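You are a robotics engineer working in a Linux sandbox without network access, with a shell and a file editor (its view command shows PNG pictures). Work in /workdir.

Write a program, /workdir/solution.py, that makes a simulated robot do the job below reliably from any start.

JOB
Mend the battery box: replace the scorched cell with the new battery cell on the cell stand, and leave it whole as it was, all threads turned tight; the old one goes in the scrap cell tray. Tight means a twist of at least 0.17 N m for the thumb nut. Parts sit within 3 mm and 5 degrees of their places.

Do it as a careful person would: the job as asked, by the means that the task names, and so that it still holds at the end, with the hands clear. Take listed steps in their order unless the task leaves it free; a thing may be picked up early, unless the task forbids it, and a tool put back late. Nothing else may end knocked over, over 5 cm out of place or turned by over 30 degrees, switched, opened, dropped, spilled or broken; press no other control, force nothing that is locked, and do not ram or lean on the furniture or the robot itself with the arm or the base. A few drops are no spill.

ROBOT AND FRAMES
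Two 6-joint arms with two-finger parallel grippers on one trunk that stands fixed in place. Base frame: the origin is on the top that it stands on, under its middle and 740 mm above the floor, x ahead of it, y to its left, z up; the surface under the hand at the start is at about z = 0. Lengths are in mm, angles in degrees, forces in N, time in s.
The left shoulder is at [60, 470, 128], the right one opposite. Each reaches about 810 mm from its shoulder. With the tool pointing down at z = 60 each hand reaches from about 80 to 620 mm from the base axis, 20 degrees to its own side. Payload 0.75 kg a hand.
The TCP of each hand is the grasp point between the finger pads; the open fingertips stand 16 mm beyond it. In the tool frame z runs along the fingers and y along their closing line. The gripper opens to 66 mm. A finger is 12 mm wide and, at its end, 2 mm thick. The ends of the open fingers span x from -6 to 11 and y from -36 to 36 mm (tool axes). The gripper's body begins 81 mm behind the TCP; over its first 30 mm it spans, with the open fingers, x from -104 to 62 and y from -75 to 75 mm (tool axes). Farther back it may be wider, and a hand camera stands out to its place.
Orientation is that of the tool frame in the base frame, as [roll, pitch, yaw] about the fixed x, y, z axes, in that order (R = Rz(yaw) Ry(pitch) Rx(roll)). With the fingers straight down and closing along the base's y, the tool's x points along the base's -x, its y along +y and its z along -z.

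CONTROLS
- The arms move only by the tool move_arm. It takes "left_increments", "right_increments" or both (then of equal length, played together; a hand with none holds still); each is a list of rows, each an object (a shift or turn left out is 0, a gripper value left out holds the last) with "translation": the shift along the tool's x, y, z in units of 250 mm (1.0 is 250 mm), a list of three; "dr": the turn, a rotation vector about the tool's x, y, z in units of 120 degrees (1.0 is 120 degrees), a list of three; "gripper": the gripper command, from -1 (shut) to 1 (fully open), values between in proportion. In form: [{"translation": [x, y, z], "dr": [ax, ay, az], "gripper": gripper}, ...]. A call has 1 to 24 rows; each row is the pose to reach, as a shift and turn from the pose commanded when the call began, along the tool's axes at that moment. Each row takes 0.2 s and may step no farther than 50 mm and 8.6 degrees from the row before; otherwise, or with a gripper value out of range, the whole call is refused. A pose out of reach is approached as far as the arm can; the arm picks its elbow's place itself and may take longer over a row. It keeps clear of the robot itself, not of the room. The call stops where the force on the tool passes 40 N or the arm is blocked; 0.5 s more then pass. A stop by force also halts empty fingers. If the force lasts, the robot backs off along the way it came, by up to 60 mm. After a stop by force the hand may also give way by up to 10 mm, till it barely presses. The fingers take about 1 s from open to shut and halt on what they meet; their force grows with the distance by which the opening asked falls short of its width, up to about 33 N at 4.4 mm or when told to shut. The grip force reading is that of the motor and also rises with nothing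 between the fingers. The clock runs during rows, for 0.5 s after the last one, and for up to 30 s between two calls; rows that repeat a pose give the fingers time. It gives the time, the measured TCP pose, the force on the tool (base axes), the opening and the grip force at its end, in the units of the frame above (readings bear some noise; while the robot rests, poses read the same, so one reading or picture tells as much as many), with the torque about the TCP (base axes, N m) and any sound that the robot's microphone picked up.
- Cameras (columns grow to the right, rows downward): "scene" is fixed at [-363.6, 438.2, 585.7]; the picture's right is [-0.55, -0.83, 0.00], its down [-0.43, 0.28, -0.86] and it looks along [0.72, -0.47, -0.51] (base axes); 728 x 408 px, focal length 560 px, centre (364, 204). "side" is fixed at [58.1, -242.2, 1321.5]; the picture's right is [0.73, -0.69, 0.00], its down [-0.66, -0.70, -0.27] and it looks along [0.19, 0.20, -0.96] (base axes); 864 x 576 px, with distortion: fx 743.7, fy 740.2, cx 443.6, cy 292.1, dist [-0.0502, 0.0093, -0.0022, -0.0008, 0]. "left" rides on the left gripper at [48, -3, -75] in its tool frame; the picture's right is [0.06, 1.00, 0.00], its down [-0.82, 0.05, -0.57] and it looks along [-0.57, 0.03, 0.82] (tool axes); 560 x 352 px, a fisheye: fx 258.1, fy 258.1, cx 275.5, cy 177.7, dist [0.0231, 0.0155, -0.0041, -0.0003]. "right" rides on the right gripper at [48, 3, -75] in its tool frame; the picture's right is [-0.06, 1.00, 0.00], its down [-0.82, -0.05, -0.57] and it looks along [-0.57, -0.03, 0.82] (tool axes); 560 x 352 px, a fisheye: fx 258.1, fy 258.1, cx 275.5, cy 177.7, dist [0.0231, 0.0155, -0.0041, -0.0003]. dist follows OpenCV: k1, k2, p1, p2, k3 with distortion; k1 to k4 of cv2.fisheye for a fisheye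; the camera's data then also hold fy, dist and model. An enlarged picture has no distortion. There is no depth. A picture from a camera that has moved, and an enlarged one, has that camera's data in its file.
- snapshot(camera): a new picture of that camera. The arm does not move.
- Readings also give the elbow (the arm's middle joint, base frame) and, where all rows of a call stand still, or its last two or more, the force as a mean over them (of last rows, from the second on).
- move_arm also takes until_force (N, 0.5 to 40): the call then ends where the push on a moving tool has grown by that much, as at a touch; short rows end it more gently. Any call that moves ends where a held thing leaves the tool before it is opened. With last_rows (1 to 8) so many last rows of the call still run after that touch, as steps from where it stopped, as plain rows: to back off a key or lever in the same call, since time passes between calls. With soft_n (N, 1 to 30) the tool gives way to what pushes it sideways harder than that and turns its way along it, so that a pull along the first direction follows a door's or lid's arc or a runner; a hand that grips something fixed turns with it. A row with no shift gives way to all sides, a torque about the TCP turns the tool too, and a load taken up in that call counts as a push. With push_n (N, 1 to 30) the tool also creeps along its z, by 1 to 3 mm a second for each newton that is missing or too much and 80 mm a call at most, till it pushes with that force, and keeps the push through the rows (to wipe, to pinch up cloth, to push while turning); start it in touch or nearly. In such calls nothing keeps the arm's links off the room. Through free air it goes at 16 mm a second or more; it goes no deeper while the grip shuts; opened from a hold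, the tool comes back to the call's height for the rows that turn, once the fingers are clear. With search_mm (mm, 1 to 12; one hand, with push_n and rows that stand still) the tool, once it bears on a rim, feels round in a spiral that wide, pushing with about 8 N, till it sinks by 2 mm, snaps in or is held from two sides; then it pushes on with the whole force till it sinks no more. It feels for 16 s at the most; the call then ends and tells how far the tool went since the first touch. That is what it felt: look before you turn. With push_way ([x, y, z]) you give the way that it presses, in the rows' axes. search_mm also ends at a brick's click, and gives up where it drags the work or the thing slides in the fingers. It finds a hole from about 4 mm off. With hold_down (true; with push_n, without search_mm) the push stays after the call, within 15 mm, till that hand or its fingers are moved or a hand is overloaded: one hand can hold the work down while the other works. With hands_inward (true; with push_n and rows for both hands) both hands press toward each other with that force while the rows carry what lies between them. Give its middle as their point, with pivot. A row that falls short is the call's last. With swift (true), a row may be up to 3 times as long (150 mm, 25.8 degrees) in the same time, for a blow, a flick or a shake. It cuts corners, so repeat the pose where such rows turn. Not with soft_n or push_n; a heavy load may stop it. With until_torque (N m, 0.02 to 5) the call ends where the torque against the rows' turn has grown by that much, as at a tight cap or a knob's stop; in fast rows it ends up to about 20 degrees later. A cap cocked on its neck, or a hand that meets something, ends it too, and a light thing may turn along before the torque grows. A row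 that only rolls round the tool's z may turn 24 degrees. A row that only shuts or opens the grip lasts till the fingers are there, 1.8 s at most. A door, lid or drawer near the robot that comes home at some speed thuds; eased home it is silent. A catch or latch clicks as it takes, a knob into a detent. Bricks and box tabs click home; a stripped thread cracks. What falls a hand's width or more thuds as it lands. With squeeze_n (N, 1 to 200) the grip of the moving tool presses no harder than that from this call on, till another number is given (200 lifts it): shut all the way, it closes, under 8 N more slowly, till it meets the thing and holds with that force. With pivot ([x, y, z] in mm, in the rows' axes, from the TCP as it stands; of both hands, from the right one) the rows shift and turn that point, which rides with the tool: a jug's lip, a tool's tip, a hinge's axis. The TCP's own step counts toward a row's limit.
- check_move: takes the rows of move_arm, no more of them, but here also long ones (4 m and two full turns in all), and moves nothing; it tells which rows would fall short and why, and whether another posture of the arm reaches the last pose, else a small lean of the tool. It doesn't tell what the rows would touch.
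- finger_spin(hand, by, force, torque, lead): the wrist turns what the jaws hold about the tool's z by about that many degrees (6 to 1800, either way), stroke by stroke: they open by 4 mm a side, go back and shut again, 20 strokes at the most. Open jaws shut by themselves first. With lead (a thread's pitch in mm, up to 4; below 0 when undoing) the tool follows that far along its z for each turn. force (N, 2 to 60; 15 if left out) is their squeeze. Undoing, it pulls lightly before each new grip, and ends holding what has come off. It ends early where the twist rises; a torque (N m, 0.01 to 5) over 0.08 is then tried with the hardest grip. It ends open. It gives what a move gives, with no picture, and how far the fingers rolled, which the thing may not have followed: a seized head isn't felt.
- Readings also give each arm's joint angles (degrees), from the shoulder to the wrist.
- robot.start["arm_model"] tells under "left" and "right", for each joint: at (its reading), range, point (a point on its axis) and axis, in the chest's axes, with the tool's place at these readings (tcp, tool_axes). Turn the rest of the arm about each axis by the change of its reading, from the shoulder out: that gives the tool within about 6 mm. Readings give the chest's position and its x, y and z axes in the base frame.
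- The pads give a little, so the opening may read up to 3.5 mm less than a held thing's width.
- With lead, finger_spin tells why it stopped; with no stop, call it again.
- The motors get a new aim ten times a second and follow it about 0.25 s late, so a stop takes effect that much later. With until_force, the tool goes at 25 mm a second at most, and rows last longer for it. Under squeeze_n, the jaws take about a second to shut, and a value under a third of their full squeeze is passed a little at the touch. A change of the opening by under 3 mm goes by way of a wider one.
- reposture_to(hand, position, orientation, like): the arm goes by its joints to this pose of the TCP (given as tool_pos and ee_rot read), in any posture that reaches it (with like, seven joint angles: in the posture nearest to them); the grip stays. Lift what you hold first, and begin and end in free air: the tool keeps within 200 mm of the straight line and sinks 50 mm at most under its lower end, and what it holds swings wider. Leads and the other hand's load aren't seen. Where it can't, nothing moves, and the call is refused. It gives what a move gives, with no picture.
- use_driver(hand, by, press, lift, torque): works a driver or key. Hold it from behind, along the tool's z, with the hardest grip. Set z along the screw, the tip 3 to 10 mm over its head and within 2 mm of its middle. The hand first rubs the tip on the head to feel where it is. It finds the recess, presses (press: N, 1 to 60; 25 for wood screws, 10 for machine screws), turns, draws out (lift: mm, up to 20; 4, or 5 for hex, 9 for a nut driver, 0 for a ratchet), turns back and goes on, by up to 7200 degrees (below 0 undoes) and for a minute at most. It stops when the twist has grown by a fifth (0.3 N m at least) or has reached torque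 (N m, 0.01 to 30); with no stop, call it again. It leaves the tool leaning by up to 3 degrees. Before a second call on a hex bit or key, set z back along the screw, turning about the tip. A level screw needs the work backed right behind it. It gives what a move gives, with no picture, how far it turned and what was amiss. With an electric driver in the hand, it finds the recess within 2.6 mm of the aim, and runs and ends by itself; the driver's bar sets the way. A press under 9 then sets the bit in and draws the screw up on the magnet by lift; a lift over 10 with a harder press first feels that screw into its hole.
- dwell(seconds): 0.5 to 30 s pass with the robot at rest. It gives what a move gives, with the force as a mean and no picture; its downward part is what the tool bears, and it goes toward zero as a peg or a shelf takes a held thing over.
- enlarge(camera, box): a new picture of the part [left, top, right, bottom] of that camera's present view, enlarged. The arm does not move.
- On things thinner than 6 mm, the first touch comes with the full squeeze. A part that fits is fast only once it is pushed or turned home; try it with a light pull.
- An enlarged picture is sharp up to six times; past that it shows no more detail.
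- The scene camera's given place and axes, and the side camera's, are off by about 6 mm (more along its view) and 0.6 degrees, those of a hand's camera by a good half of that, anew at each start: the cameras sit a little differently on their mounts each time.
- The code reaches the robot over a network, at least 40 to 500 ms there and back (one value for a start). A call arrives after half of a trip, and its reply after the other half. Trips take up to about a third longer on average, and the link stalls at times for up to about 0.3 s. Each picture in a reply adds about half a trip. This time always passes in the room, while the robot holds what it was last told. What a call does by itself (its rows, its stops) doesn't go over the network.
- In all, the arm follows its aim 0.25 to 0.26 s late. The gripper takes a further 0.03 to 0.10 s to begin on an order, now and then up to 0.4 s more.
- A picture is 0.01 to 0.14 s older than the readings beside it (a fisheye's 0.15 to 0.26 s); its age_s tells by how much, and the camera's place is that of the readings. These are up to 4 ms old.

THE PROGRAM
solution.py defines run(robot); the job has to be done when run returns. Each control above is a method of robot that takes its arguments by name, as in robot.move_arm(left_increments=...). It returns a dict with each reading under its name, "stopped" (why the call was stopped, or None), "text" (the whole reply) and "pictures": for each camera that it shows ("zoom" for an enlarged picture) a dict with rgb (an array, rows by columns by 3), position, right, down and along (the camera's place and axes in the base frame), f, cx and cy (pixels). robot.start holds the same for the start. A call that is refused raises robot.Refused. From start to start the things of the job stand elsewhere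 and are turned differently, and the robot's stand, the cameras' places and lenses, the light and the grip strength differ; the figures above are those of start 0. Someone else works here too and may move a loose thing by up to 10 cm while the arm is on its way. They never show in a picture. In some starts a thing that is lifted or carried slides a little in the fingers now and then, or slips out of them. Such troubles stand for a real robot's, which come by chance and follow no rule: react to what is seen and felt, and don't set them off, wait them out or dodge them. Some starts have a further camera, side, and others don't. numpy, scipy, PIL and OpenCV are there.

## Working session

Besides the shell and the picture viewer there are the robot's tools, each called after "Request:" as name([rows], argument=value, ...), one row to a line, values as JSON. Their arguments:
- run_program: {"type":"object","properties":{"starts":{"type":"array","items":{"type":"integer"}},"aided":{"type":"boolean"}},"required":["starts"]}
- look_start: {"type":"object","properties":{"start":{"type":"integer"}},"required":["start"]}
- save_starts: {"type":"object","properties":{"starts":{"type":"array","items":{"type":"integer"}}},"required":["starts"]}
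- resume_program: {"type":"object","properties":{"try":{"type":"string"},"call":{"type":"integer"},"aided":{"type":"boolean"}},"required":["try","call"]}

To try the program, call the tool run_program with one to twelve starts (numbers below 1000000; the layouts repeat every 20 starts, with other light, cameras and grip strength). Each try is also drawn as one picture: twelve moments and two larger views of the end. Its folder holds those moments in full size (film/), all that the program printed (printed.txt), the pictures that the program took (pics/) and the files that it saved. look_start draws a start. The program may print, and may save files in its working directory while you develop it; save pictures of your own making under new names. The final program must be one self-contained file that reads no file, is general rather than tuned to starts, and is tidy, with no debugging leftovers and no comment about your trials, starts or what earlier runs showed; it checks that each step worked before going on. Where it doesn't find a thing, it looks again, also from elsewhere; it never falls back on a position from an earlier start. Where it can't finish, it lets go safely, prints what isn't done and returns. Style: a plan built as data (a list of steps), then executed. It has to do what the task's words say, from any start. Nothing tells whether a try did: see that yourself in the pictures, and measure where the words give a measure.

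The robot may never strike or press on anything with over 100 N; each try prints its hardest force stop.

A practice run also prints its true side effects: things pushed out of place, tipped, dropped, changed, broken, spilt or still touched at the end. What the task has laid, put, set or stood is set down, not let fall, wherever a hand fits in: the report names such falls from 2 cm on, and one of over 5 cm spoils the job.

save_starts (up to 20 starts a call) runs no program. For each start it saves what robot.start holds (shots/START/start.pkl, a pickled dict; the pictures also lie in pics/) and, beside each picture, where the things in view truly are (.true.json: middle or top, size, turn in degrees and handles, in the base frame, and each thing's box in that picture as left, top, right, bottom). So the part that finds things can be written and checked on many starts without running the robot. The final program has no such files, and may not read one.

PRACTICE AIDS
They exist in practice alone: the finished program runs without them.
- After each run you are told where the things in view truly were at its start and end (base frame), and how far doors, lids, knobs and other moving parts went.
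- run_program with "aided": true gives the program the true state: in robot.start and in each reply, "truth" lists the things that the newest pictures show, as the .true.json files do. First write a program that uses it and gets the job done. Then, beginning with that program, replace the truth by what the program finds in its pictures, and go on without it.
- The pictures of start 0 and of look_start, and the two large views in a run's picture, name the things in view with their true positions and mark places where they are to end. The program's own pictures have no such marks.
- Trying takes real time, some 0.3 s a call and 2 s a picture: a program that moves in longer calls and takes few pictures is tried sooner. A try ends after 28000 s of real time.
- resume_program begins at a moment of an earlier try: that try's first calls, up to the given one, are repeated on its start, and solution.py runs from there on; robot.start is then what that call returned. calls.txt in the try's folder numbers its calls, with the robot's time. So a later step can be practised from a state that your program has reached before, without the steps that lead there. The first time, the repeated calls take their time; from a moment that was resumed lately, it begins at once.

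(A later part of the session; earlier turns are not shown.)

View /workdir/v/a.png

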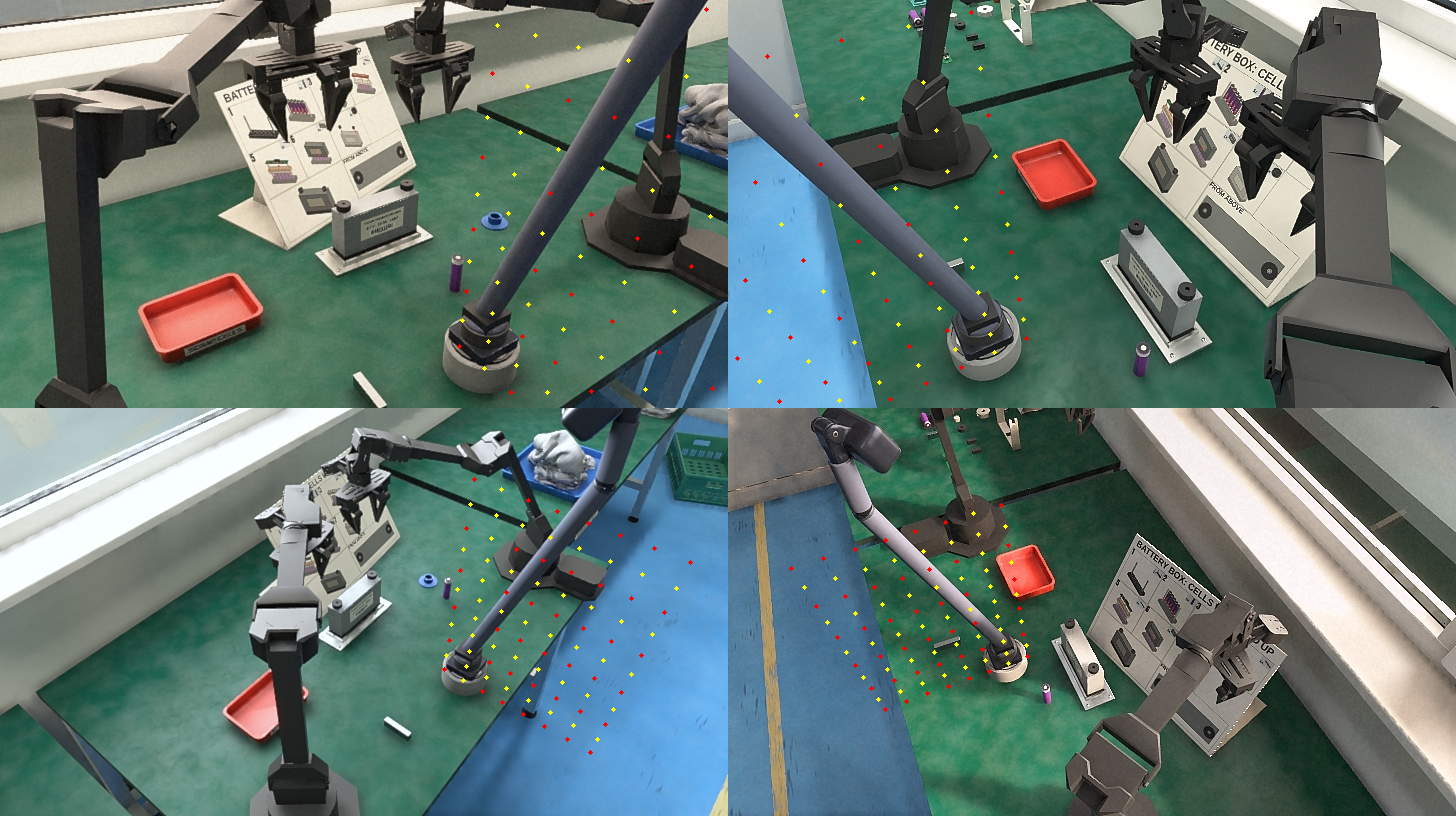

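```bash
cd /workdir && ls dev dev/src runs && cat dev/src/10_geometry.py dev/src/20_shapes.py dev/src/30_parts.py
```

```text
dev:
cal.pkl
cal10.py
dims.py
e1.py
e2.py
e3.py
e4.py
geo.py
kin.py
lib0.py
load.py
mos.py
ortho.py
plot.py
show.py
src
t1.py
t10.py
t11.py
t12.py
t13.py
t14.py
t15.py
t16.py
t17.py
t18.py
t2.py
t3.py
t4.py
t5.py
t6.py
t7.py
t8.py
t9.py
vis0.py
x1.py
x2.py
x3.py
x4.py
x5.py
x6.py
x7.py
x_common.py
x_resume.py

dev/src:
10_geometry.py
20_shapes.py
30_parts.py
40_vision.py
50_arm.py

runs:
002_start4
003_start10
004_start0
004_start10
004_start6
005_start10
006_start1
006_start10
006_start18
006_start6
007_start10
008_start10
009_start10
010_start10
011_start10
011_start3
011_start6
012_start10
012_start6
013_start10
014_start10
015_start10
016_start10
from functools import cached_property

import cv2
import numpy as np
from scipy.spatial.transform import Rotation

RAD = np.pi / 180


class Trouble(Exception):
    """A step did not work out."""


# ---------------------------------------------------------------- geometry (mm, degrees)

def pose(p=(0, 0, 0), R=np.eye(3)):
    T = np.eye(4)
    T[:3, :3], T[:3, 3] = R, p
    return T


def inv(T):
    return pose(-T[:3, :3].T @ T[:3, 3], T[:3, :3].T)


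def apply(T, X):
    return np.asarray(X, float) @ T[:3, :3].T + T[:3, 3]


def rot(w):
    return cv2.Rodrigues(RAD * np.array(w, float))[0]


def rot_y(a):
    c, s = np.cos(a * RAD), np.sin(a * RAD)
    return np.array([[c, 0, s], [0, 1, 0], [-s, 0, c]])


def rot_z(a):
    c, s = np.cos(a * RAD), np.sin(a * RAD)
    return np.array([[c, -s, 0], [s, c, 0], [0, 0, 1]])


def twist(x):
    return pose(x[:3], rot(x[3:]))


def untwist(T):
    return np.r_[T[:3, 3], Rotation.from_matrix(T[:3, :3]).as_rotvec(degrees=True)]


def adjoint(T):
    """Carries a small twist from the frame T into the frame that T is given in."""
    A = np.zeros((6, 6))
    A[:3, :3] = A[3:, 3:] = T[:3, :3]
    A[:3, 3:] = RAD * np.cross(T[:3, 3], T[:3, :3].T).T
    return A


def between(A, B, t):
    turn = untwist(inv(A) @ B)[3:]
    return pose(A[:3, 3] + t * (B[:3, 3] - A[:3, 3]), A[:3, :3] @ rot(t * turn))


def raised(T, dz):
    return pose((0, 0, dz)) @ T


def at_height(T, z):
    return raised(T, z - T[2, 3])


def flat(x, y, yaw, z=0.0):
    return pose((x, y, z), rot_z(yaw))


def yaw_of(T):
    return np.arctan2(T[1, 0], T[0, 0]) / RAD


def tilt_of(T):
    return np.arccos(np.clip(T[2, 2], -1, 1)) / RAD


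def wrap(a, period=360):
    return (a + period / 2) % period - period / 2


def pointing_down(p, heading, lean=0.0):
    """Tool pose whose camera faces the heading; the fingers lean that way by lean."""
    return pose(p, rot_z(heading) @ rot_y(180 - lean))


def norm(x):
    return np.linalg.norm(x, axis=-1)


# ---------------------------------------------------------------- shapes
# Each shape gives points and tangents along its edges, and the span over which rays run inside it.

def segment(a, b, step):
    a, b = np.array(a, float), np.array(b, float)
    n = max(int(norm(b - a) / step), 1)
    return a + np.outer((np.arange(n) + 0.5) / n, b - a), np.tile((b - a) / norm(b - a), (n, 1))


class Line:
    solid = False

    def __init__(self, a, b):
        self.a, self.b = a, b

    def edges(self, eye, step):
        return [segment(self.a, self.b, step / 2)]


class Block:
    """An upright box; a rectangular mark if it has no height."""

    def __init__(self, half_x, half_y, z0, z1=None, x=0.0, y=0.0):
        self.solid = z1 is not None
        self.lo = np.array([x - half_x, y - half_y, z0])
        self.hi = np.array([x + half_x, y + half_y, z1 if self.solid else z0])

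    def edges(self, eye, step):
        (x0, y0, z0), (x1, y1, z1) = self.lo, self.hi
        c = [(x0, y0), (x1, y0), (x1, y1), (x0, y1)]
        out = [segment((*c[i], z), (*c[i - 1], z), step) for z in (z1, z0)[:1 + self.solid] for i in range(4)]
        return out + [segment((*p, z0), (*p, z1), step) for p in c if z1 - z0 > 3]

    def span(self, eye, D, shrink):
        a, b = (self.lo + shrink - eye) / D, (self.hi - shrink - eye) / D
        return np.minimum(a, b).max(1), np.maximum(a, b).min(1)


class Round:
    """An upright cylinder; a circular mark if it has no height."""

    def __init__(self, r, z0, z1=None, x=0.0, y=0.0):
        self.solid = z1 is not None
        self.r, self.z0, self.z1, self.c = r, z0, z1 if self.solid else z0, np.array([x, y])

    def edges(self, eye, step):
        a = np.linspace(0, 2 * np.pi, max(16, int(10 * self.r / step)), endpoint=False)
        ring = self.c + self.r * np.c_[np.cos(a), np.sin(a)]
        out = [(np.c_[ring, 0 * a + z], np.c_[-np.sin(a), np.cos(a), 0 * a])
               for z in (self.z1, self.z0)[:1 + self.solid]]
        e = eye[:2] - self.c
        if self.z1 - self.z0 > 3 and norm(e) > self.r:
            for side in (-1, 1):
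                b = np.arctan2(e[1], e[0]) + side * np.arccos(self.r / norm(e))
                p = self.c + self.r * np.array([np.cos(b), np.sin(b)])
                out.append(segment((*p, self.z0), (*p, self.z1), step))
        return out

    def span(self, eye, D, shrink):
        e = eye[:2] - self.c
        A, B = (D[:, :2] ** 2).sum(1), D[:, :2] @ e
        root = np.sqrt(np.maximum(B * B - A * (e @ e - (self.r - shrink) ** 2), 0))
        a, b = (self.z0 + shrink - eye[2]) / D[:, 2], (self.z1 - shrink - eye[2]) / D[:, 2]
        return np.maximum((-B - root) / A, np.minimum(a, b)), np.minimum((root - B) / A, np.maximum(a, b))


def outline(shapes, eye, step):
    parts = [edge for shape in shapes for edge in shape.edges(eye, step)]
    return np.vstack([p for p, _ in parts]), np.vstack([d for _, d in parts])


def hidden(shapes, eye, P, shrink=0.08):
    """Which of the points lie behind one of the shapes as seen from the eye."""
    D = P - eye
    D = np.where(abs(D) < 1e-9, 1e-9, D)
    out = np.zeros(len(P), bool)
    for shape in shapes:
        if shape.solid:
            t0, t1 = shape.span(eye, D, shrink)
            out |= (t0 < t1) & (t0 < 1) & (t1 > 0)
    return out


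# ---------------------------------------------------------------- the parts
# A part's frame lies under its middle, with y along it. Heights in the box count from the table.

ROD_Y, ROD_TOP, POCKET_TOP, HOOD_TOP = 66.0, 111.0, 24.0, 101.15
POCKETS = [pose((0, 23.0 * i, 12.0)) for i in range(-2, 3)]
THREAD_TURNS, THREAD_PITCH = 6.0, 1.0


class Kind:
    """How a part looks and is gripped: across x, with the fingertips at the height grip."""

    def __init__(self, shapes, size, colour, spots, width=0.0, grip=0.0):
        self.shapes, self.colour, self.width, self.grip = shapes, colour, width, grip
        self.half, self.height = np.array(size[:2]) / 2, size[2]
        self.round = size[0] == size[1]
        self.spots = np.array(spots, float)      # points that show its colour from any side

    def ring(self, margin):
        """Points on the table round its foot."""
        shape = Round(self.half[0] + margin, 0) if self.round else Block(*self.half + margin, 0)
        return outline([shape], np.zeros(3), 16)[0]

    def bulk(self, margin=0.0, step=12):
        """Points all over its bottom and its top."""
        xs, ys = (np.linspace(-h, h, 2 + int(2 * h / step)) for h in self.half + margin)
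        return lattice(xs, ys, (0, self.height))


def lattice(*axes):
    return np.stack(np.meshgrid(*axes, indexing="ij"), -1).reshape(-1, len(axes)).astype(float)


def rod_holes(r, z):
    return [Round(r, z, y=y) for y in (-ROD_Y, ROD_Y)]


def knob(y=0.0, z=0.0):
    return [Round(12.02, z + 4.25, z + 15.2, y=y), Round(7, z, z + 4.25, y=y), Round(3.15, z + 15.2, y=y)]


NEST = Kind([Block(37.6, 104.4, 0, 8), Block(26.5, 84.5, 8, 17.5)], (75, 209, 18), None, [])
CARRIER = Kind([Block(20, 78, 8, POCKET_TOP)] + [Round(3, POCKET_TOP, ROD_TOP - 0.8, y=y) for y in (-ROD_Y, ROD_Y)],
               (40, 156, ROD_TOP), None, [])
BOX = Kind(NEST.shapes + [Block(20, 78, 8, POCKET_TOP), Block(20, 78, POCKET_TOP, HOOD_TOP)]
           + knob(-ROD_Y, HOOD_TOP) + knob(ROD_Y, HOOD_TOP), (75, 209, 117), "grey",
           np.r_[lattice((-30, 30), (-96, -48, 0, 48, 96), [5]), lattice((-13, 13), (-70, -35, 0, 35, 70), (50, 95))])
HOOD = Kind([Block(20, 78, 0, 77.15)] + rod_holes(4.1, 77.15), (40, 156, 77.15), "grey",
            lattice((-15, 15), (-72, -36, 0, 36, 72), (5, 72)), width=40, grip=60)
BOARD = Kind([Block(12, 73, 0, 1.6), Block(11, 18, 1.6, 10)] + rod_holes(3.8, 1.6)
             + [Block(6, 4, 1.8, y=y) for y in (-52, 52)] + [Block(3, 4, 3.1, x=x, y=y) for x in (-4.5, 4.5) for y in (-29, 29)],
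             (24, 146, 10), "not green",
             np.r_[lattice((-7, 7), (-14, 14), [5]), lattice((-4, 4), (-52, -29, 29, 52), [2])], width=22, grip=4.0)
BAR = Kind([Block(12, 73, 0, 8), Block(4, 56, 8.1)] + rod_holes(3.8, 8), (24, 146, 8), "orange",
           lattice((-8, 8), np.linspace(-68, 68, 7), [8]), width=24, grip=3.2)
SPACER = Kind([Block(14, 73, 0, 12)] + rod_holes(3.8, 12) + [Round(4.25, 12, y=p[1, 3]) for p in POCKETS],
              (28, 146, 12), "grey", lattice((-9, 9), np.linspace(-68, 68, 7), [9]), width=28, grip=3.5)
NUT = Kind(knob(), (24, 24, 15.2), "grey", lattice((-5, 5), (-5, 5), (7, 13)), width=24, grip=3.5)
CELL_BODY = [Round(9, 0, 63.9), Round(3.75, 65)]
NEW_CELL = Kind(CELL_BODY + [Round(7.75, 64.3)], (18, 18, 65), "purple",
                lattice((-3, 3), (-3, 3), (4, 14, 24)), width=18, grip=51)
OLD_CELL = Kind(CELL_BODY, (18, 18, 65), "not green", lattice((-3, 3), (-3, 3), (6, 32, 58)), width=18, grip=51)
TRAY = Kind([Block(55, 75, 0, 30)], (110, 150, 30), "red", lattice((-45, 0, 45), (-65, -22, 22, 65), (8, 26)))
```

```bash
cd /workdir && cat dev/src/40_vision.py
```

```text
# ---------------------------------------------------------------- pictures

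class View:
    """A picture with its lens, its colour gradients and its colour classes."""

    def __init__(self, picture):
        u, _, v = np.linalg.svd(np.array([picture["right"], picture["down"], picture["along"]], float).T)
        self.T = pose(picture["position"], u @ v)
        self.f, self.centre = picture["f"], np.array([picture["cx"], picture["cy"]]) - 0.5
        self.focal = np.array([self.f, picture.get("fy") or self.f])
        self.dist = list(picture.get("dist", ()))
        self.rgb = np.ascontiguousarray(picture["rgb"])
        self.h, self.w = self.rgb.shape[:2]
        self.free = np.ones((self.h, self.w), np.uint8)

    @cached_property
    def gradients(self):
        tone = cv2.GaussianBlur(20 * np.sqrt(self.rgb.astype(np.float32) + 10), (0, 0), 1.0)
        return cv2.Sobel(tone, -1, 1, 0, scale=1 / 8), cv2.Sobel(tone, -1, 0, 1, scale=1 / 8)

    @cached_property
    def colours(self):
        r, g, b = np.log(cv2.GaussianBlur(self.rgb.astype(np.float32), (0, 0), 0.8) + 8).transpose(2, 0, 1)
        gr, gb = g - r, g - b
        green = (gr + 0.5 * gb > 0.27) & (gr > 0.15) & (gb > -0.05)
        return {"green": green, "not green": ~green, "grey": ~green & (gr > -0.25) & (abs(gb) < 0.3),
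                "blue": (gr > 0.1) & (gb < -0.2), "purple": (gr < -0.1) & (gb < -0.22),
                "red": (gr < -0.28) & (gb > -0.15) & (gb < 0.35), "orange": (gr < -0.15) & (gb > 0.35)}

    def probe(self, colour, X):
        """Which of these points of the camera's frame are in view, and which of them show the colour."""
        uv = self.pixels(X)
        seen = self.shows(uv) & (X[..., 2] > 5)
        u, v = (np.round(uv[..., i]).astype(int) * seen for i in (0, 1))
        return seen, seen & self.colours[colour][v, u]

    def pixels(self, X):
        p = np.clip(X[..., :2] / np.maximum(X[..., 2:], 1.0), -20, 20)
        if self.dist:
            r = norm(p)[..., None] + 1e-9
            if len(self.dist) == 4:
                p = p / r * np.arctan(r) * np.polyval([*self.dist[::-1], 1], np.arctan(r) ** 2)
            else:
                p = p * np.polyval([self.dist[1], self.dist[0], 1], np.minimum(r, 1) ** 2)
        return self.focal * p + self.centre

    def shows(self, uv):
        u, v = np.round(uv[..., 0]).astype(int), np.round(uv[..., 1]).astype(int)
        inside = (u > 3) & (v > 3) & (u < self.w - 4) & (v < self.h - 4)
        return inside & (self.free[np.clip(v, 0, self.h - 1), np.clip(u, 0, self.w - 1)] > 0)

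    def cover(self, X):
        """Leaves out what lies behind the hull of these points."""
        hull = cv2.convexHull(np.clip(self.pixels(X), -2e4, 2e4).astype(np.int32))
        cv2.fillConvexPoly(self.free, hull, 0)
        cv2.polylines(self.free, [hull], True, 0, 8)

    @staticmethod
    def sample(image, uv):
        uv = uv.astype(np.float32)
        return cv2.remap(image, uv[..., 0], uv[..., 1], cv2.INTER_LINEAR)

    def contrast(self, uv, n):
        """Strength of an edge across the normals n."""
        gx, gy = (self.sample(g, uv) for g in self.gradients)
        nx, ny = n[..., :1].astype(np.float32), n[..., 1:].astype(np.float32)
        return np.maximum(norm(gx * nx + gy * ny) - norm(gy * nx - gx * ny), 0)

    def nearest_edges(self, uv, n, reach):
        """Distance along each normal to the likeliest edge, and a weight for it."""
        offsets = 0.5 * np.arange(-int(2 * reach) - 2, int(2 * reach) + 3)
        r = self.contrast(uv[:, None] + offsets[None, :, None] * n[:, None], n[:, None])
        mid = r[:, 1:-1]
        peaks = (mid >= r[:, :-2]) & (mid > r[:, 2:])
        merit = peaks * mid / (mid + 5) * np.exp(-0.5 * (1.3 * offsets[1:-1] / reach) ** 2)
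        k, i = np.arange(len(r)), merit.argmax(1) + 1
        a, b, c = r[k, i - 1], r[k, i], r[k, i + 1]
        distance = offsets[i] + 0.25 * np.clip((a - c) / np.minimum(a - 2 * b + c, -1e-6), -1, 1)
        return distance, np.where((merit.max(1) > 0) & (b > 1.5), b / (b + 4), 0)


def search(kind, views, centre, radius, rest=np.eye(4), count=4, step=4.0):
    """The likeliest poses of a part that rests on the green table, by its colour, each with a score up to 1."""
    spots = apply(rest, kind.spots)
    ring = kind.ring(9) if tilt_of(rest) < 1 else outline([Block(*abs(apply(rest, kind.bulk())).max(0)[:2] + 9, 0)], 0, 16)[0]
    n, pad = int(radius / step), int(norm(ring).max() / step) + 2
    line = step * np.arange(-n - pad, n + pad + 1)

    def plan_view(colour, z):
        points = lattice(centre[0] + line, centre[1] + line, [z]).reshape(len(line), len(line), 3)
        return sum(np.array(view.probe(colour, apply(inv(view.T), points)), np.float32) for view in views)

    def share(layers, points, yaw):
        cells = pad + np.round(points @ rot_z(yaw).T / step).astype(int)
        seen, match = sum(layers[p[2]][:, i:i + 2 * n + 1, j:j + 2 * n + 1] for p, (i, j, _) in zip(points, cells))
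        return match / np.maximum(seen, 0.8 * len(points))

    body = {z: plan_view(kind.colour, z) for z in set(spots[:, 2])}
    ground = {0: plan_view("green", 0)}
    ground[0][1] += plan_view("blue", 0)[1] * (kind is NEW_CELL)
    yaws = [0] if kind.round and abs(rest[2, 2]) > 0.9 else np.arange(-90, 90 if abs(rest[2, 2]) > 0.9 else 270, 7.5)
    scores = np.array([share(body, spots, yaw) ** 2 * share(ground, ring, yaw) for yaw in yaws])
    found = []
    for _ in range(count):
        k, i, j = np.unravel_index(scores.argmax(), scores.shape)
        found.append((scores[k, i, j], flat(centre[0] + line[pad + i], centre[1] + line[pad + j], yaws[k]) @ rest))
        scores[:, max(i - 7, 0):i + 8, max(j - 7, 0):j + 8] = 0
    return found


class Fit:
    """Lays the edges of some shapes onto a picture, starting from an uncertain pose in the camera's frame.

    shift is the twist from that pose to the one found, info what the edges alone know of it,
    and support the share of the visible edge points that lie on an edge of the picture."""

    def __init__(self, view, shapes, start, cov, screens=(), step=2.0):
        self.view, self.shapes, self.start, self.screens, self.step = view, shapes, start, screens, step
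        self.cov = cov + 1e-6 * np.eye(6)
        self.prior = np.linalg.inv(self.cov)
        self.shift, self.info, self.support, self.count = np.zeros(6), np.zeros((6, 6)), 0.0, 0
        results = [r for r in map(self.refine, self.guesses()) if r]
        if results:
            _, self.shift, self.info, self.support, self.count = max(results, key=lambda r: r[0])
        self.T = start @ twist(self.shift)

    def visible(self, T):
        eye = inv(T)[:3, 3]
        P, D = outline(self.shapes, eye, self.step)
        X = apply(T, P)
        keep = (X[:, 2] > 10) & self.view.shows(self.view.pixels(X))
        P, D, X = P[keep], D[keep], X[keep]
        keep = ~hidden(self.shapes, eye, P)
        for shapes, S in self.screens:
            keep &= ~hidden(shapes, inv(S)[:3, 3], apply(inv(S), X))
        return P[keep], D[keep]

    def project(self, T, P, D):
        """Pixels, edge normals, and how a twist of the shapes moves the pixels."""
        X = apply(T, P)
        lens = np.zeros((len(P), 2, 3))
        lens[:, 0, 0] = lens[:, 1, 1] = 1
        lens[:, :, 2] = -X[:, :2] / X[:, 2:]
        lens = (lens * (self.view.f / X[:, 2])[:, None, None]) @ T[:3, :3]
        t = np.einsum("nij,nj->ni", lens, D)
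        n = np.c_[-t[:, 1], t[:, 0]] / (norm(t)[:, None] + 1e-9)
        J = np.concatenate([lens, RAD * np.cross(P[:, None], lens)], 2)
        return self.view.pixels(X), n, J, np.minimum(norm(t) * self.step / 3, 1)

    def guesses(self):
        """The best few twists on a grid over the three ways in which the outline is least sure."""
        P, D = self.visible(self.start)
        if len(P) < 12:
            return []
        pick = slice(None, None, max(1, len(P) // 130))
        uv, n, J, share = self.project(self.start, P[pick], D[pick])
        root = np.linalg.cholesky(self.cov)
        _, spread, ways = np.linalg.svd(np.einsum("ni,nij->nj", n, J) @ root / np.sqrt(len(uv)), full_matrices=False)
        counts = np.minimum(np.round(3.2 * spread[:3] / 1.6), [22, 16, 5]).astype(int)
        axes = [np.arange(-c, c + 1) * 3.2 / max(c, 1) for c in counts]
        grid = np.stack(np.meshgrid(*axes), -1).reshape(-1, 3)
        grid = grid[norm(grid) < 3.6]
        twists = grid @ ways[:3] @ root.T
        r = self.view.contrast(uv + np.einsum("nij,kj->kni", J, twists, optimize=True), n[None])
        score = (r / (r + 5)) @ share / share.sum() * (1 - 0.012 * norm(grid) ** 2)
        found = [np.zeros(6)]
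        while len(found) < 4 and score.max() > 0:
            best = score.argmax()
            if grid[best].any():
                found.append(twists[best])
            score[norm((grid - grid[best]) * spread[:3]) < 3.5] = 0
        return found

    def refine(self, x):
        for i, reach in enumerate((6, 5, 4, 4, 3, 3, 2, 2, 1.5)):
            T = self.start @ twist(x)
            if i % 3 == 0:
                P, D = self.visible(T)
                if len(P) < 12:
                    return None
            uv, n, J, share = self.project(T, P, D)
            J = np.einsum("ni,nij->nj", n, J)
            distance, strength = self.view.nearest_edges(uv, n, reach)
            dx = np.zeros(6)
            for _ in range(4):
                weight = share * strength / (1 + ((distance - J @ dx) / (0.3 * reach)) ** 2) / (0.7 * reach) ** 2
                info = J.T @ (J * weight[:, None])
                dx = np.linalg.solve(info + self.prior, J.T @ (weight * distance) - self.prior @ x)
            x = untwist(twist(x) @ twist(dx))
        on_edge = share * (abs(distance - J @ dx) < 1.2) / share.sum()
        merit = on_edge @ strength - 0.002 * x @ self.prior @ x
        return merit, x, info, on_edge @ (strength > 0), len(P)


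# ---------------------------------------------------------------- what is known, and how surely

class Belief:
    """One Gaussian over the errors of both arms and the poses of all things."""

    def __init__(self):
        self.cov, self.owners = np.zeros((0, 0)), []

    def add(self, owner, sigma):
        owner.slot = slice(len(self.cov), len(self.cov) + len(sigma))
        self.cov = np.pad(self.cov, (0, len(sigma)))
        self.owners.append(owner)
        self.reset(owner, np.diag(np.square(sigma)))

    def reset(self, owner, cov):
        self.cov[owner.slot] = 0
        self.cov[:, owner.slot] = 0
        self.cov[owner.slot, owner.slot] = cov

    def loosen(self, owner, cov):
        self.cov[owner.slot, owner.slot] += cov

    def fade(self, index, keep, sigma):
        self.cov[index] *= keep[:, None]
        self.cov[:, index] *= keep
        self.cov[index, index] += (1 - keep ** 2) * sigma ** 2

    def absorb(self, H, fit):
        """Takes in a fit whose twist depends on the unknowns by H."""
        floor = np.diag(np.square([0.1, 0.1, 0.15, 0.08, 0.08, 0.06]))
        soften = np.linalg.inv(np.eye(6) + fit.info @ (fit.cov + floor))
        PH = self.cov @ H.T
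        dx = PH @ soften @ (fit.info + fit.prior) @ fit.shift
        self.cov = self.cov - PH @ soften @ fit.info @ PH.T
        self.cov = (self.cov + self.cov.T) / 2
        for owner in self.owners:
            owner.nudge(dx[owner.slot])
```

```bash
cd /workdir && cat dev/src/50_arm.py; cat dev/x_common.py
```

```text
# ---------------------------------------------------------------- the arms

SHOULDER, UPPER_ARM, FOREARM, HAND = np.array([60.0, 470.0, 128.0]), 306.0, 300.0, 200.0
ELBOW_CRANK = 11.31
DEAD_BAND = np.array([0.27, 0.65, 0.38, 0.12, 0.12, 0.40])     # what friction holds each joint back by
TIP_X, TIP_Z = 3.5, 16.0                                       # middle of the fingertips in the tool frame
# An arm's unknown errors: joint zeros, sag, joint gains, the stand, the camera's mount, local play.
ARM_SIGMA = np.r_[1.2, 2, 2, 3, 3, 3, [0.8] * 3, [0.8] * 6, 8, 8, 2, 0.3, 0.3, 1.2,
                  [3] * 3, [0.35] * 3, 0.07, 0.09, 0.09, 0.12, 0.12, 0.12]
ZEROS, SAG, GAINS, STAND, MOUNT, PLAY = (slice(a, b) for a, b in ((0, 6), (6, 9), (9, 15), (15, 21), (21, 27), (27, 33)))


def finger_edges(opening):
    w = opening / 2 - 0.1
    return [Line(np.multiply(a, (1, s, 1)), np.multiply(b, (1, s, 1))) for s in (-1, 1) for a, b in (
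        ((8.5, w, 16), (-1.45, w, 16)),
        ((-1.45, w, 16), (-14.5, w + 3.67, -20)),
        ((8.5, w + 1.9, 16), (12.4, w + 11.04, -4)))]


def finger_hulls(opening):
    w = opening / 2
    hull = np.array([(8.5, w, 16), (-1.5, w, 16), (8.5, w + 1.9, 16), (-14.5, w + 3.4, -20), (-30, w + 3.4, -62),
                     (17, w + 22, -27), (17, w + 45, -30), (0, w + 45, -62), (15, w + 3.4, -66)])
    return [hull, hull * (1, -1, 1)]


class Arm:
    """One arm: where its tool truly is, and moves that allow for the friction of its joints."""

    def __init__(self, robot, name, belief, readings):
        self.robot, self.name, self.belief, self.readings = robot, name, belief, readings
        self.side = 1 if name == "right" else -1
        self.shoulder = SHOULDER * (1, -self.side, 1)
        self.errors = np.zeros(len(ARM_SIGMA))
        belief.add(self, ARM_SIGMA)
        self.q = self.joints()
        self.lens = robot.start["pictures"][name]
        self.mount = inv(self.nominal(self.q)) @ View(self.lens).T
        self.held = None
        self.forget_command()

    # -- kinematics

    def chain(self, q):
        """The tool's pose by the motors alone, with the joints' axes and places."""
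        s = self.side
        turret = rot_z(s * q[0])
        elbow = self.shoulder + UPPER_ARM * (turret @ rot_y(q[1] + ELBOW_CRANK))[:, 2]
        forearm = turret @ rot_y(q[1] + q[2]) @ rot_z(s * q[3])
        wrist = elbow + FOREARM * forearm[:, 2]
        hand = forearm @ rot_y(q[4]) @ rot_z(s * q[5])
        axes = [s * turret[:, 2], turret[:, 1], turret[:, 1], s * forearm[:, 2], forearm[:, 1], s * hand[:, 2]]
        places = [self.shoulder, self.shoulder, elbow, wrist, wrist, wrist]
        return pose(wrist + HAND * hand[:, 2], hand), np.array(axes), np.array(places)

    def nominal(self, q):
        return self.chain(q)[0]

    def jacobian(self, q):
        T, axes, places = self.chain(q)
        return np.vstack([RAD * np.cross(axes, T[:3, 3] - places).T, axes.T])

    def true(self, q, errors=None):
        e = self.errors if errors is None else errors
        upper, fore, hand = np.sin(RAD * np.array([q[1] + ELBOW_CRANK, q[1] + q[2], q[1] + q[2] + q[4]]))
        dq = e[ZEROS] + e[PLAY] + e[GAINS] * (q - (55, 5, 90, 0, 85, -30)) / 100
        dq[[1, 2, 4]] += e[SAG] * (upper + 0.6 * fore + 0.15 * hand, fore + 0.25 * hand, hand)
        return twist(e[STAND]) @ self.nominal(q + dq)

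    def solve(self, T, q=None):
        """Joint readings at which the tool truly has the pose T; None if it is out of reach."""
        if q is None:
            out = T[:3, 3] - HAND * T[:3, 2] - self.shoulder
            bearing = np.arctan2(out[1], out[0]) / RAD
            roll = wrap(bearing - np.arctan2(-T[0, 1], T[1, 1]) / RAD)
            q = [self.side * bearing, 5, 90, 0, 80, self.side * roll]
        q = np.array(q, float)
        for _ in range(25):
            now = self.true(q)
            miss = np.r_[T[:3, 3] - now[:3, 3], untwist(T @ inv(now))[3:]]
            if abs(miss).max() < 0.01:
                return q if 17 < q[2] < 165 and -90 < q[1] < 68 and q[4] < 123 and abs(q[5]) < 170 else None
            J = self.jacobian(q)
            dq = np.linalg.solve(J.T @ J + 1e-4 * np.eye(6), J.T @ miss)
            q += dq * min(1, 20 / abs(dq).max())
        return None

    def joints(self):
        """The joint readings, sharpened with the finer reading of the tool's place."""
        q = np.delete(self.readings[self.name + "_joint angles"], 2).astype(float)
        J = self.jacobian(q)[:3]
        miss = self.readings[self.name + "_tool_pos"] - self.nominal(q)[:3, 3]
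        return q + J.T @ np.linalg.solve(J @ J.T + 14 * np.eye(3), miss)

    @property
    def tool(self):
        return self.true(self.q)

    @property
    def opening(self):
        return self.readings[self.name + "_grip_width"]

    def eye(self, errors=None):
        """The camera's pose in the tool frame."""
        return self.mount @ twist((self.errors if errors is None else errors)[MOUNT])

    def nudge(self, dx):
        self.errors += dx

    # -- motion

    def forget_command(self):
        self.command, self.doubt = self.q.copy(), np.ones(6)

    def call(self, control, **arguments):
        reply = getattr(self.robot, control)(**arguments)
        self.readings.update(reply)
        q = self.joints()
        keep = np.full(6, 0.96 * np.exp(-abs(q - self.q).max() / 15))
        self.errors[PLAY] *= keep
        self.belief.fade(np.arange(self.slot.start, self.slot.stop)[PLAY], keep, ARM_SIGMA[PLAY])
        self.q = q
        return reply

    def play(self, commands, opening=None, **options):
        """Sends joint commands, one a row."""
        for first in range(0, len(commands), 24):
            batch, here = commands[first:first + 24], inv(self.nominal(self.command))
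            steps = [untwist(here @ self.nominal(c)) for c in batch]
            rows = [{"translation": list(np.round(s[:3] / 250, 6)), "dr": list(np.round(s[3:] / 120, 6))} for s in steps]
            if opening is not None:
                rows[0]["gripper"] = float(np.clip(opening / 33 - 1, -1, 1))
            reply = self.call("move_arm", **{self.name + "_increments": rows}, **options)
            self.command = batch[-1].copy()
            if reply["stopped"]:
                self.forget_command()
                break
        return reply

    def move(self, *waypoints, pace=35.0, opening=None, **options):
        """Takes the tool along straight lines through true poses, pace mm a row."""
        path, T = [self.q], self.tool
        for goal in waypoints:
            gap = untwist(inv(T) @ goal)
            n = int(np.ceil(max(norm(gap[:3]) / pace, norm(gap[3:]) / 6.5, 1e-6)))
            for i in range(1, n + 1):
                path.append(self.solve(between(T, goal, i / n), path[-1]))
                if path[-1] is None:
                    raise Trouble(f"the {self.name} hand does not reach {np.round(goal[:3, 3])}")
            T = goal
        return self.follow(path, opening, **options)

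    def follow(self, path, opening=None, **options):
        """Leads each joint by its dead band, and learns from where it comes to rest."""
        last = path[-1] - path[-2]
        if abs(last).max() > 1.5:
            path = path[:-1] + [path[-1] - share * last for share in (0.3, 0.08, 0)]
        moved = abs(path[-1] - path[0]) > 0.06
        commands = [b + DEAD_BAND * np.sign(b - a) * (moved | (abs(b - a) > 0.06)) for a, b in zip(path, path[1:])]
        self.doubt = np.minimum(self.doubt + 0.004 + 2e-4 * norm(path[-1] - path[0]) ** 2, 1)
        reply = self.play(commands, opening, **options)
        if not reply["stopped"]:
            gain = moved * self.doubt / (self.doubt + 0.02)
            self.command += gain * np.clip(self.q - path[-1], -1.0, 1.0)
            self.doubt *= 1 - gain
        return reply

    def grip(self, opening, **options):
        return self.play([self.command] * 2, opening, **options)

    def picture(self, points, margin=1.2):
        """An enlarged picture that holds these points of the tool frame, as far as the camera sees them."""
        X = apply(inv(self.eye()), points)
        slopes = np.clip(X[:, :2] / np.maximum(X[:, 2:], 1.0), (-1.3, -0.9), (1.3, 0.9))
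        middle, half = (slopes.max(0) + slopes.min(0)) / 2, np.maximum(margin * np.ptp(slopes, axis=0) / 2, 0.2)
        corners = middle + half * np.array([[-1, -1], [-1, 1], [1, -1], [1, 1]])
        angle = np.arctan(norm(corners))
        angle *= np.polyval([*self.lens["dist"][::-1], 1], angle ** 2)
        u, v = ((self.lens["cx"], self.lens["cy"]) + self.lens["f"] * corners * (angle / norm(corners))[:, None]).T
        h, w = self.lens["rgb"].shape[:2]
        box = np.clip([u[:2].max(), v[::2].max(), u[2:].min(), v[1::2].min()], [0, 0, 40, 40], [w - 40, h - 40, w, h])
        return View(self.robot.enlarge(camera=self.name, box=[int(round(b)) for b in box])["pictures"]["zoom"])


import pickle,time
np.set_printoptions(precision=2,suppress=True,linewidth=170)
FIXTURE=[Block(37.6,104.4,0,8),Block(26.5,84.5,8,17.5),Block(20,78,8,24)]
HOOD=[Block(20,78,0,77.15)]
NUT=[Round(12.02,4.25,15.2),Round(7,0,4.25),Round(3.15,15.2)]
class Thing:
    def __init__(s,name,shapes,T,belief,sigma):
        s.name,s.shapes,s.T,s.holder=name,shapes,T,None;belief.add(s,sigma)
    def nudge(s,dx): s.T=s.T@twist(dx)
def lifted(shapes,x,y,z):
    import copy;out=copy.deepcopy(shapes)
    for s in out:
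        if isinstance(s,Block): s.lo+=(x,y,z);s.hi+=(x,y,z)
        else: s.c=s.c+(x,y);s.z0+=z;s.z1+=z
    return out
class W:
    def __init__(s,robot):
        s.robot=robot;s.b=Belief();s.rd=dict(robot.start);s.A={h:Arm(robot,h,s.b,s.rd) for h in('right','left')};s.log=[]
    def H(s,arm,th):
        f=lambda e:inv(arm.eye(e))@(th.T if th.holder is arm else inv(arm.true(arm.q,e))@th.T)
        Z=f(arm.errors);H=np.zeros((6,len(s.b.cov)));Zi=inv(Z)
        H[:,arm.slot]=np.array([untwist(Zi@f(arm.errors+d))/.01 for d in np.eye(33)*.01]).T
        if hasattr(th,'slot'):H[:,th.slot]=np.eye(6)
        return Z,H
    def pic(s,arm,pts,tag='',cover=True,margin=1.3):
        v=arm.picture(pts,margin)
        if cover:
            for hull in finger_hulls(arm.opening): v.cover(apply(inv(arm.eye()),hull))
        s.log.append(dict(tag=tag,h=arm.name,rgb=v.rgb,f=v.f,c=v.centre,free=v.free,q=arm.q,tool=arm.tool,eye=arm.eye(),opening=arm.opening,fits=[]))
        return v
    def look(s,arm,th,tag='',cover=True,margin=1.3):
        P=outline(th.shapes,np.zeros(3),5)[0]
        v=s.pic(arm,apply(th.T if th.holder is arm else inv(arm.tool)@th.T,P),tag or th.name,cover,margin)
        Z,H=s.H(arm,th);t=time.process_time();f=Fit(v,th.shapes,Z,H@s.b.cov@H.T)
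        print(len(s.log)-1,arm.name,th.name,'sup %.2f'%f.support,f.count,f.shift,np.sqrt(np.diag(f.cov)),'%.2fs'%(time.process_time()-t))
        if f.support>.5: s.b.absorb(H,f)
        s.log[-1]['fits'].append(v.pixels(apply(f.T,f.visible(f.T)[0])));s.log[-1].update(tool=arm.tool,eye=arm.eye())
        return f
    def calib(s,arm,box):
        class F: name='fingers';T=np.eye(4);holder=arm
        sd=arm.side
        for g in(30,60):
            arm.grip(g);F.shapes=finger_edges(arm.opening);s.look(arm,F,cover=False,margin=1.4)
        for d,hd in(([0,-130,230],90),([-15,-60,190],30),([10,-80,180],120),([0,-70,165],90)):
            arm.move(box.T@pointing_down(np.array(d)*[1,sd,1],sd*hd));s.look(arm,box,margin=1.5)
    def zoom(s,cam,c,r):
        p=s.robot.start['pictures'][cam]
        X=np.array([p['right'],p['down'],p['along']])@(c-p['position']);u,v=p['f']*X[:2]/X[2]+[p['cx'],p['cy']];r=p['f']*r/X[2]
        return s.robot.enlarge(camera=cam,box=[int(u-r),int(v-r*.7),int(u+r),int(v+r*.7)])
    def truth(s,cam='scene',skip=('leaflet','tray','stand','weight','yoke')):
        for t in s.robot.snapshot(camera=cam)['truth']:
            if not any(k in t['name'] for k in skip): print('   ',{k:v for k,v in t.items() if k!='box'})
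    def save(s): pickle.dump(s.log,open('log.pkl','wb'))
def extra(r): return [l for l in r['text'].split('\n') if not l.startswith(('left','right','chest'))],r['stopped']
```

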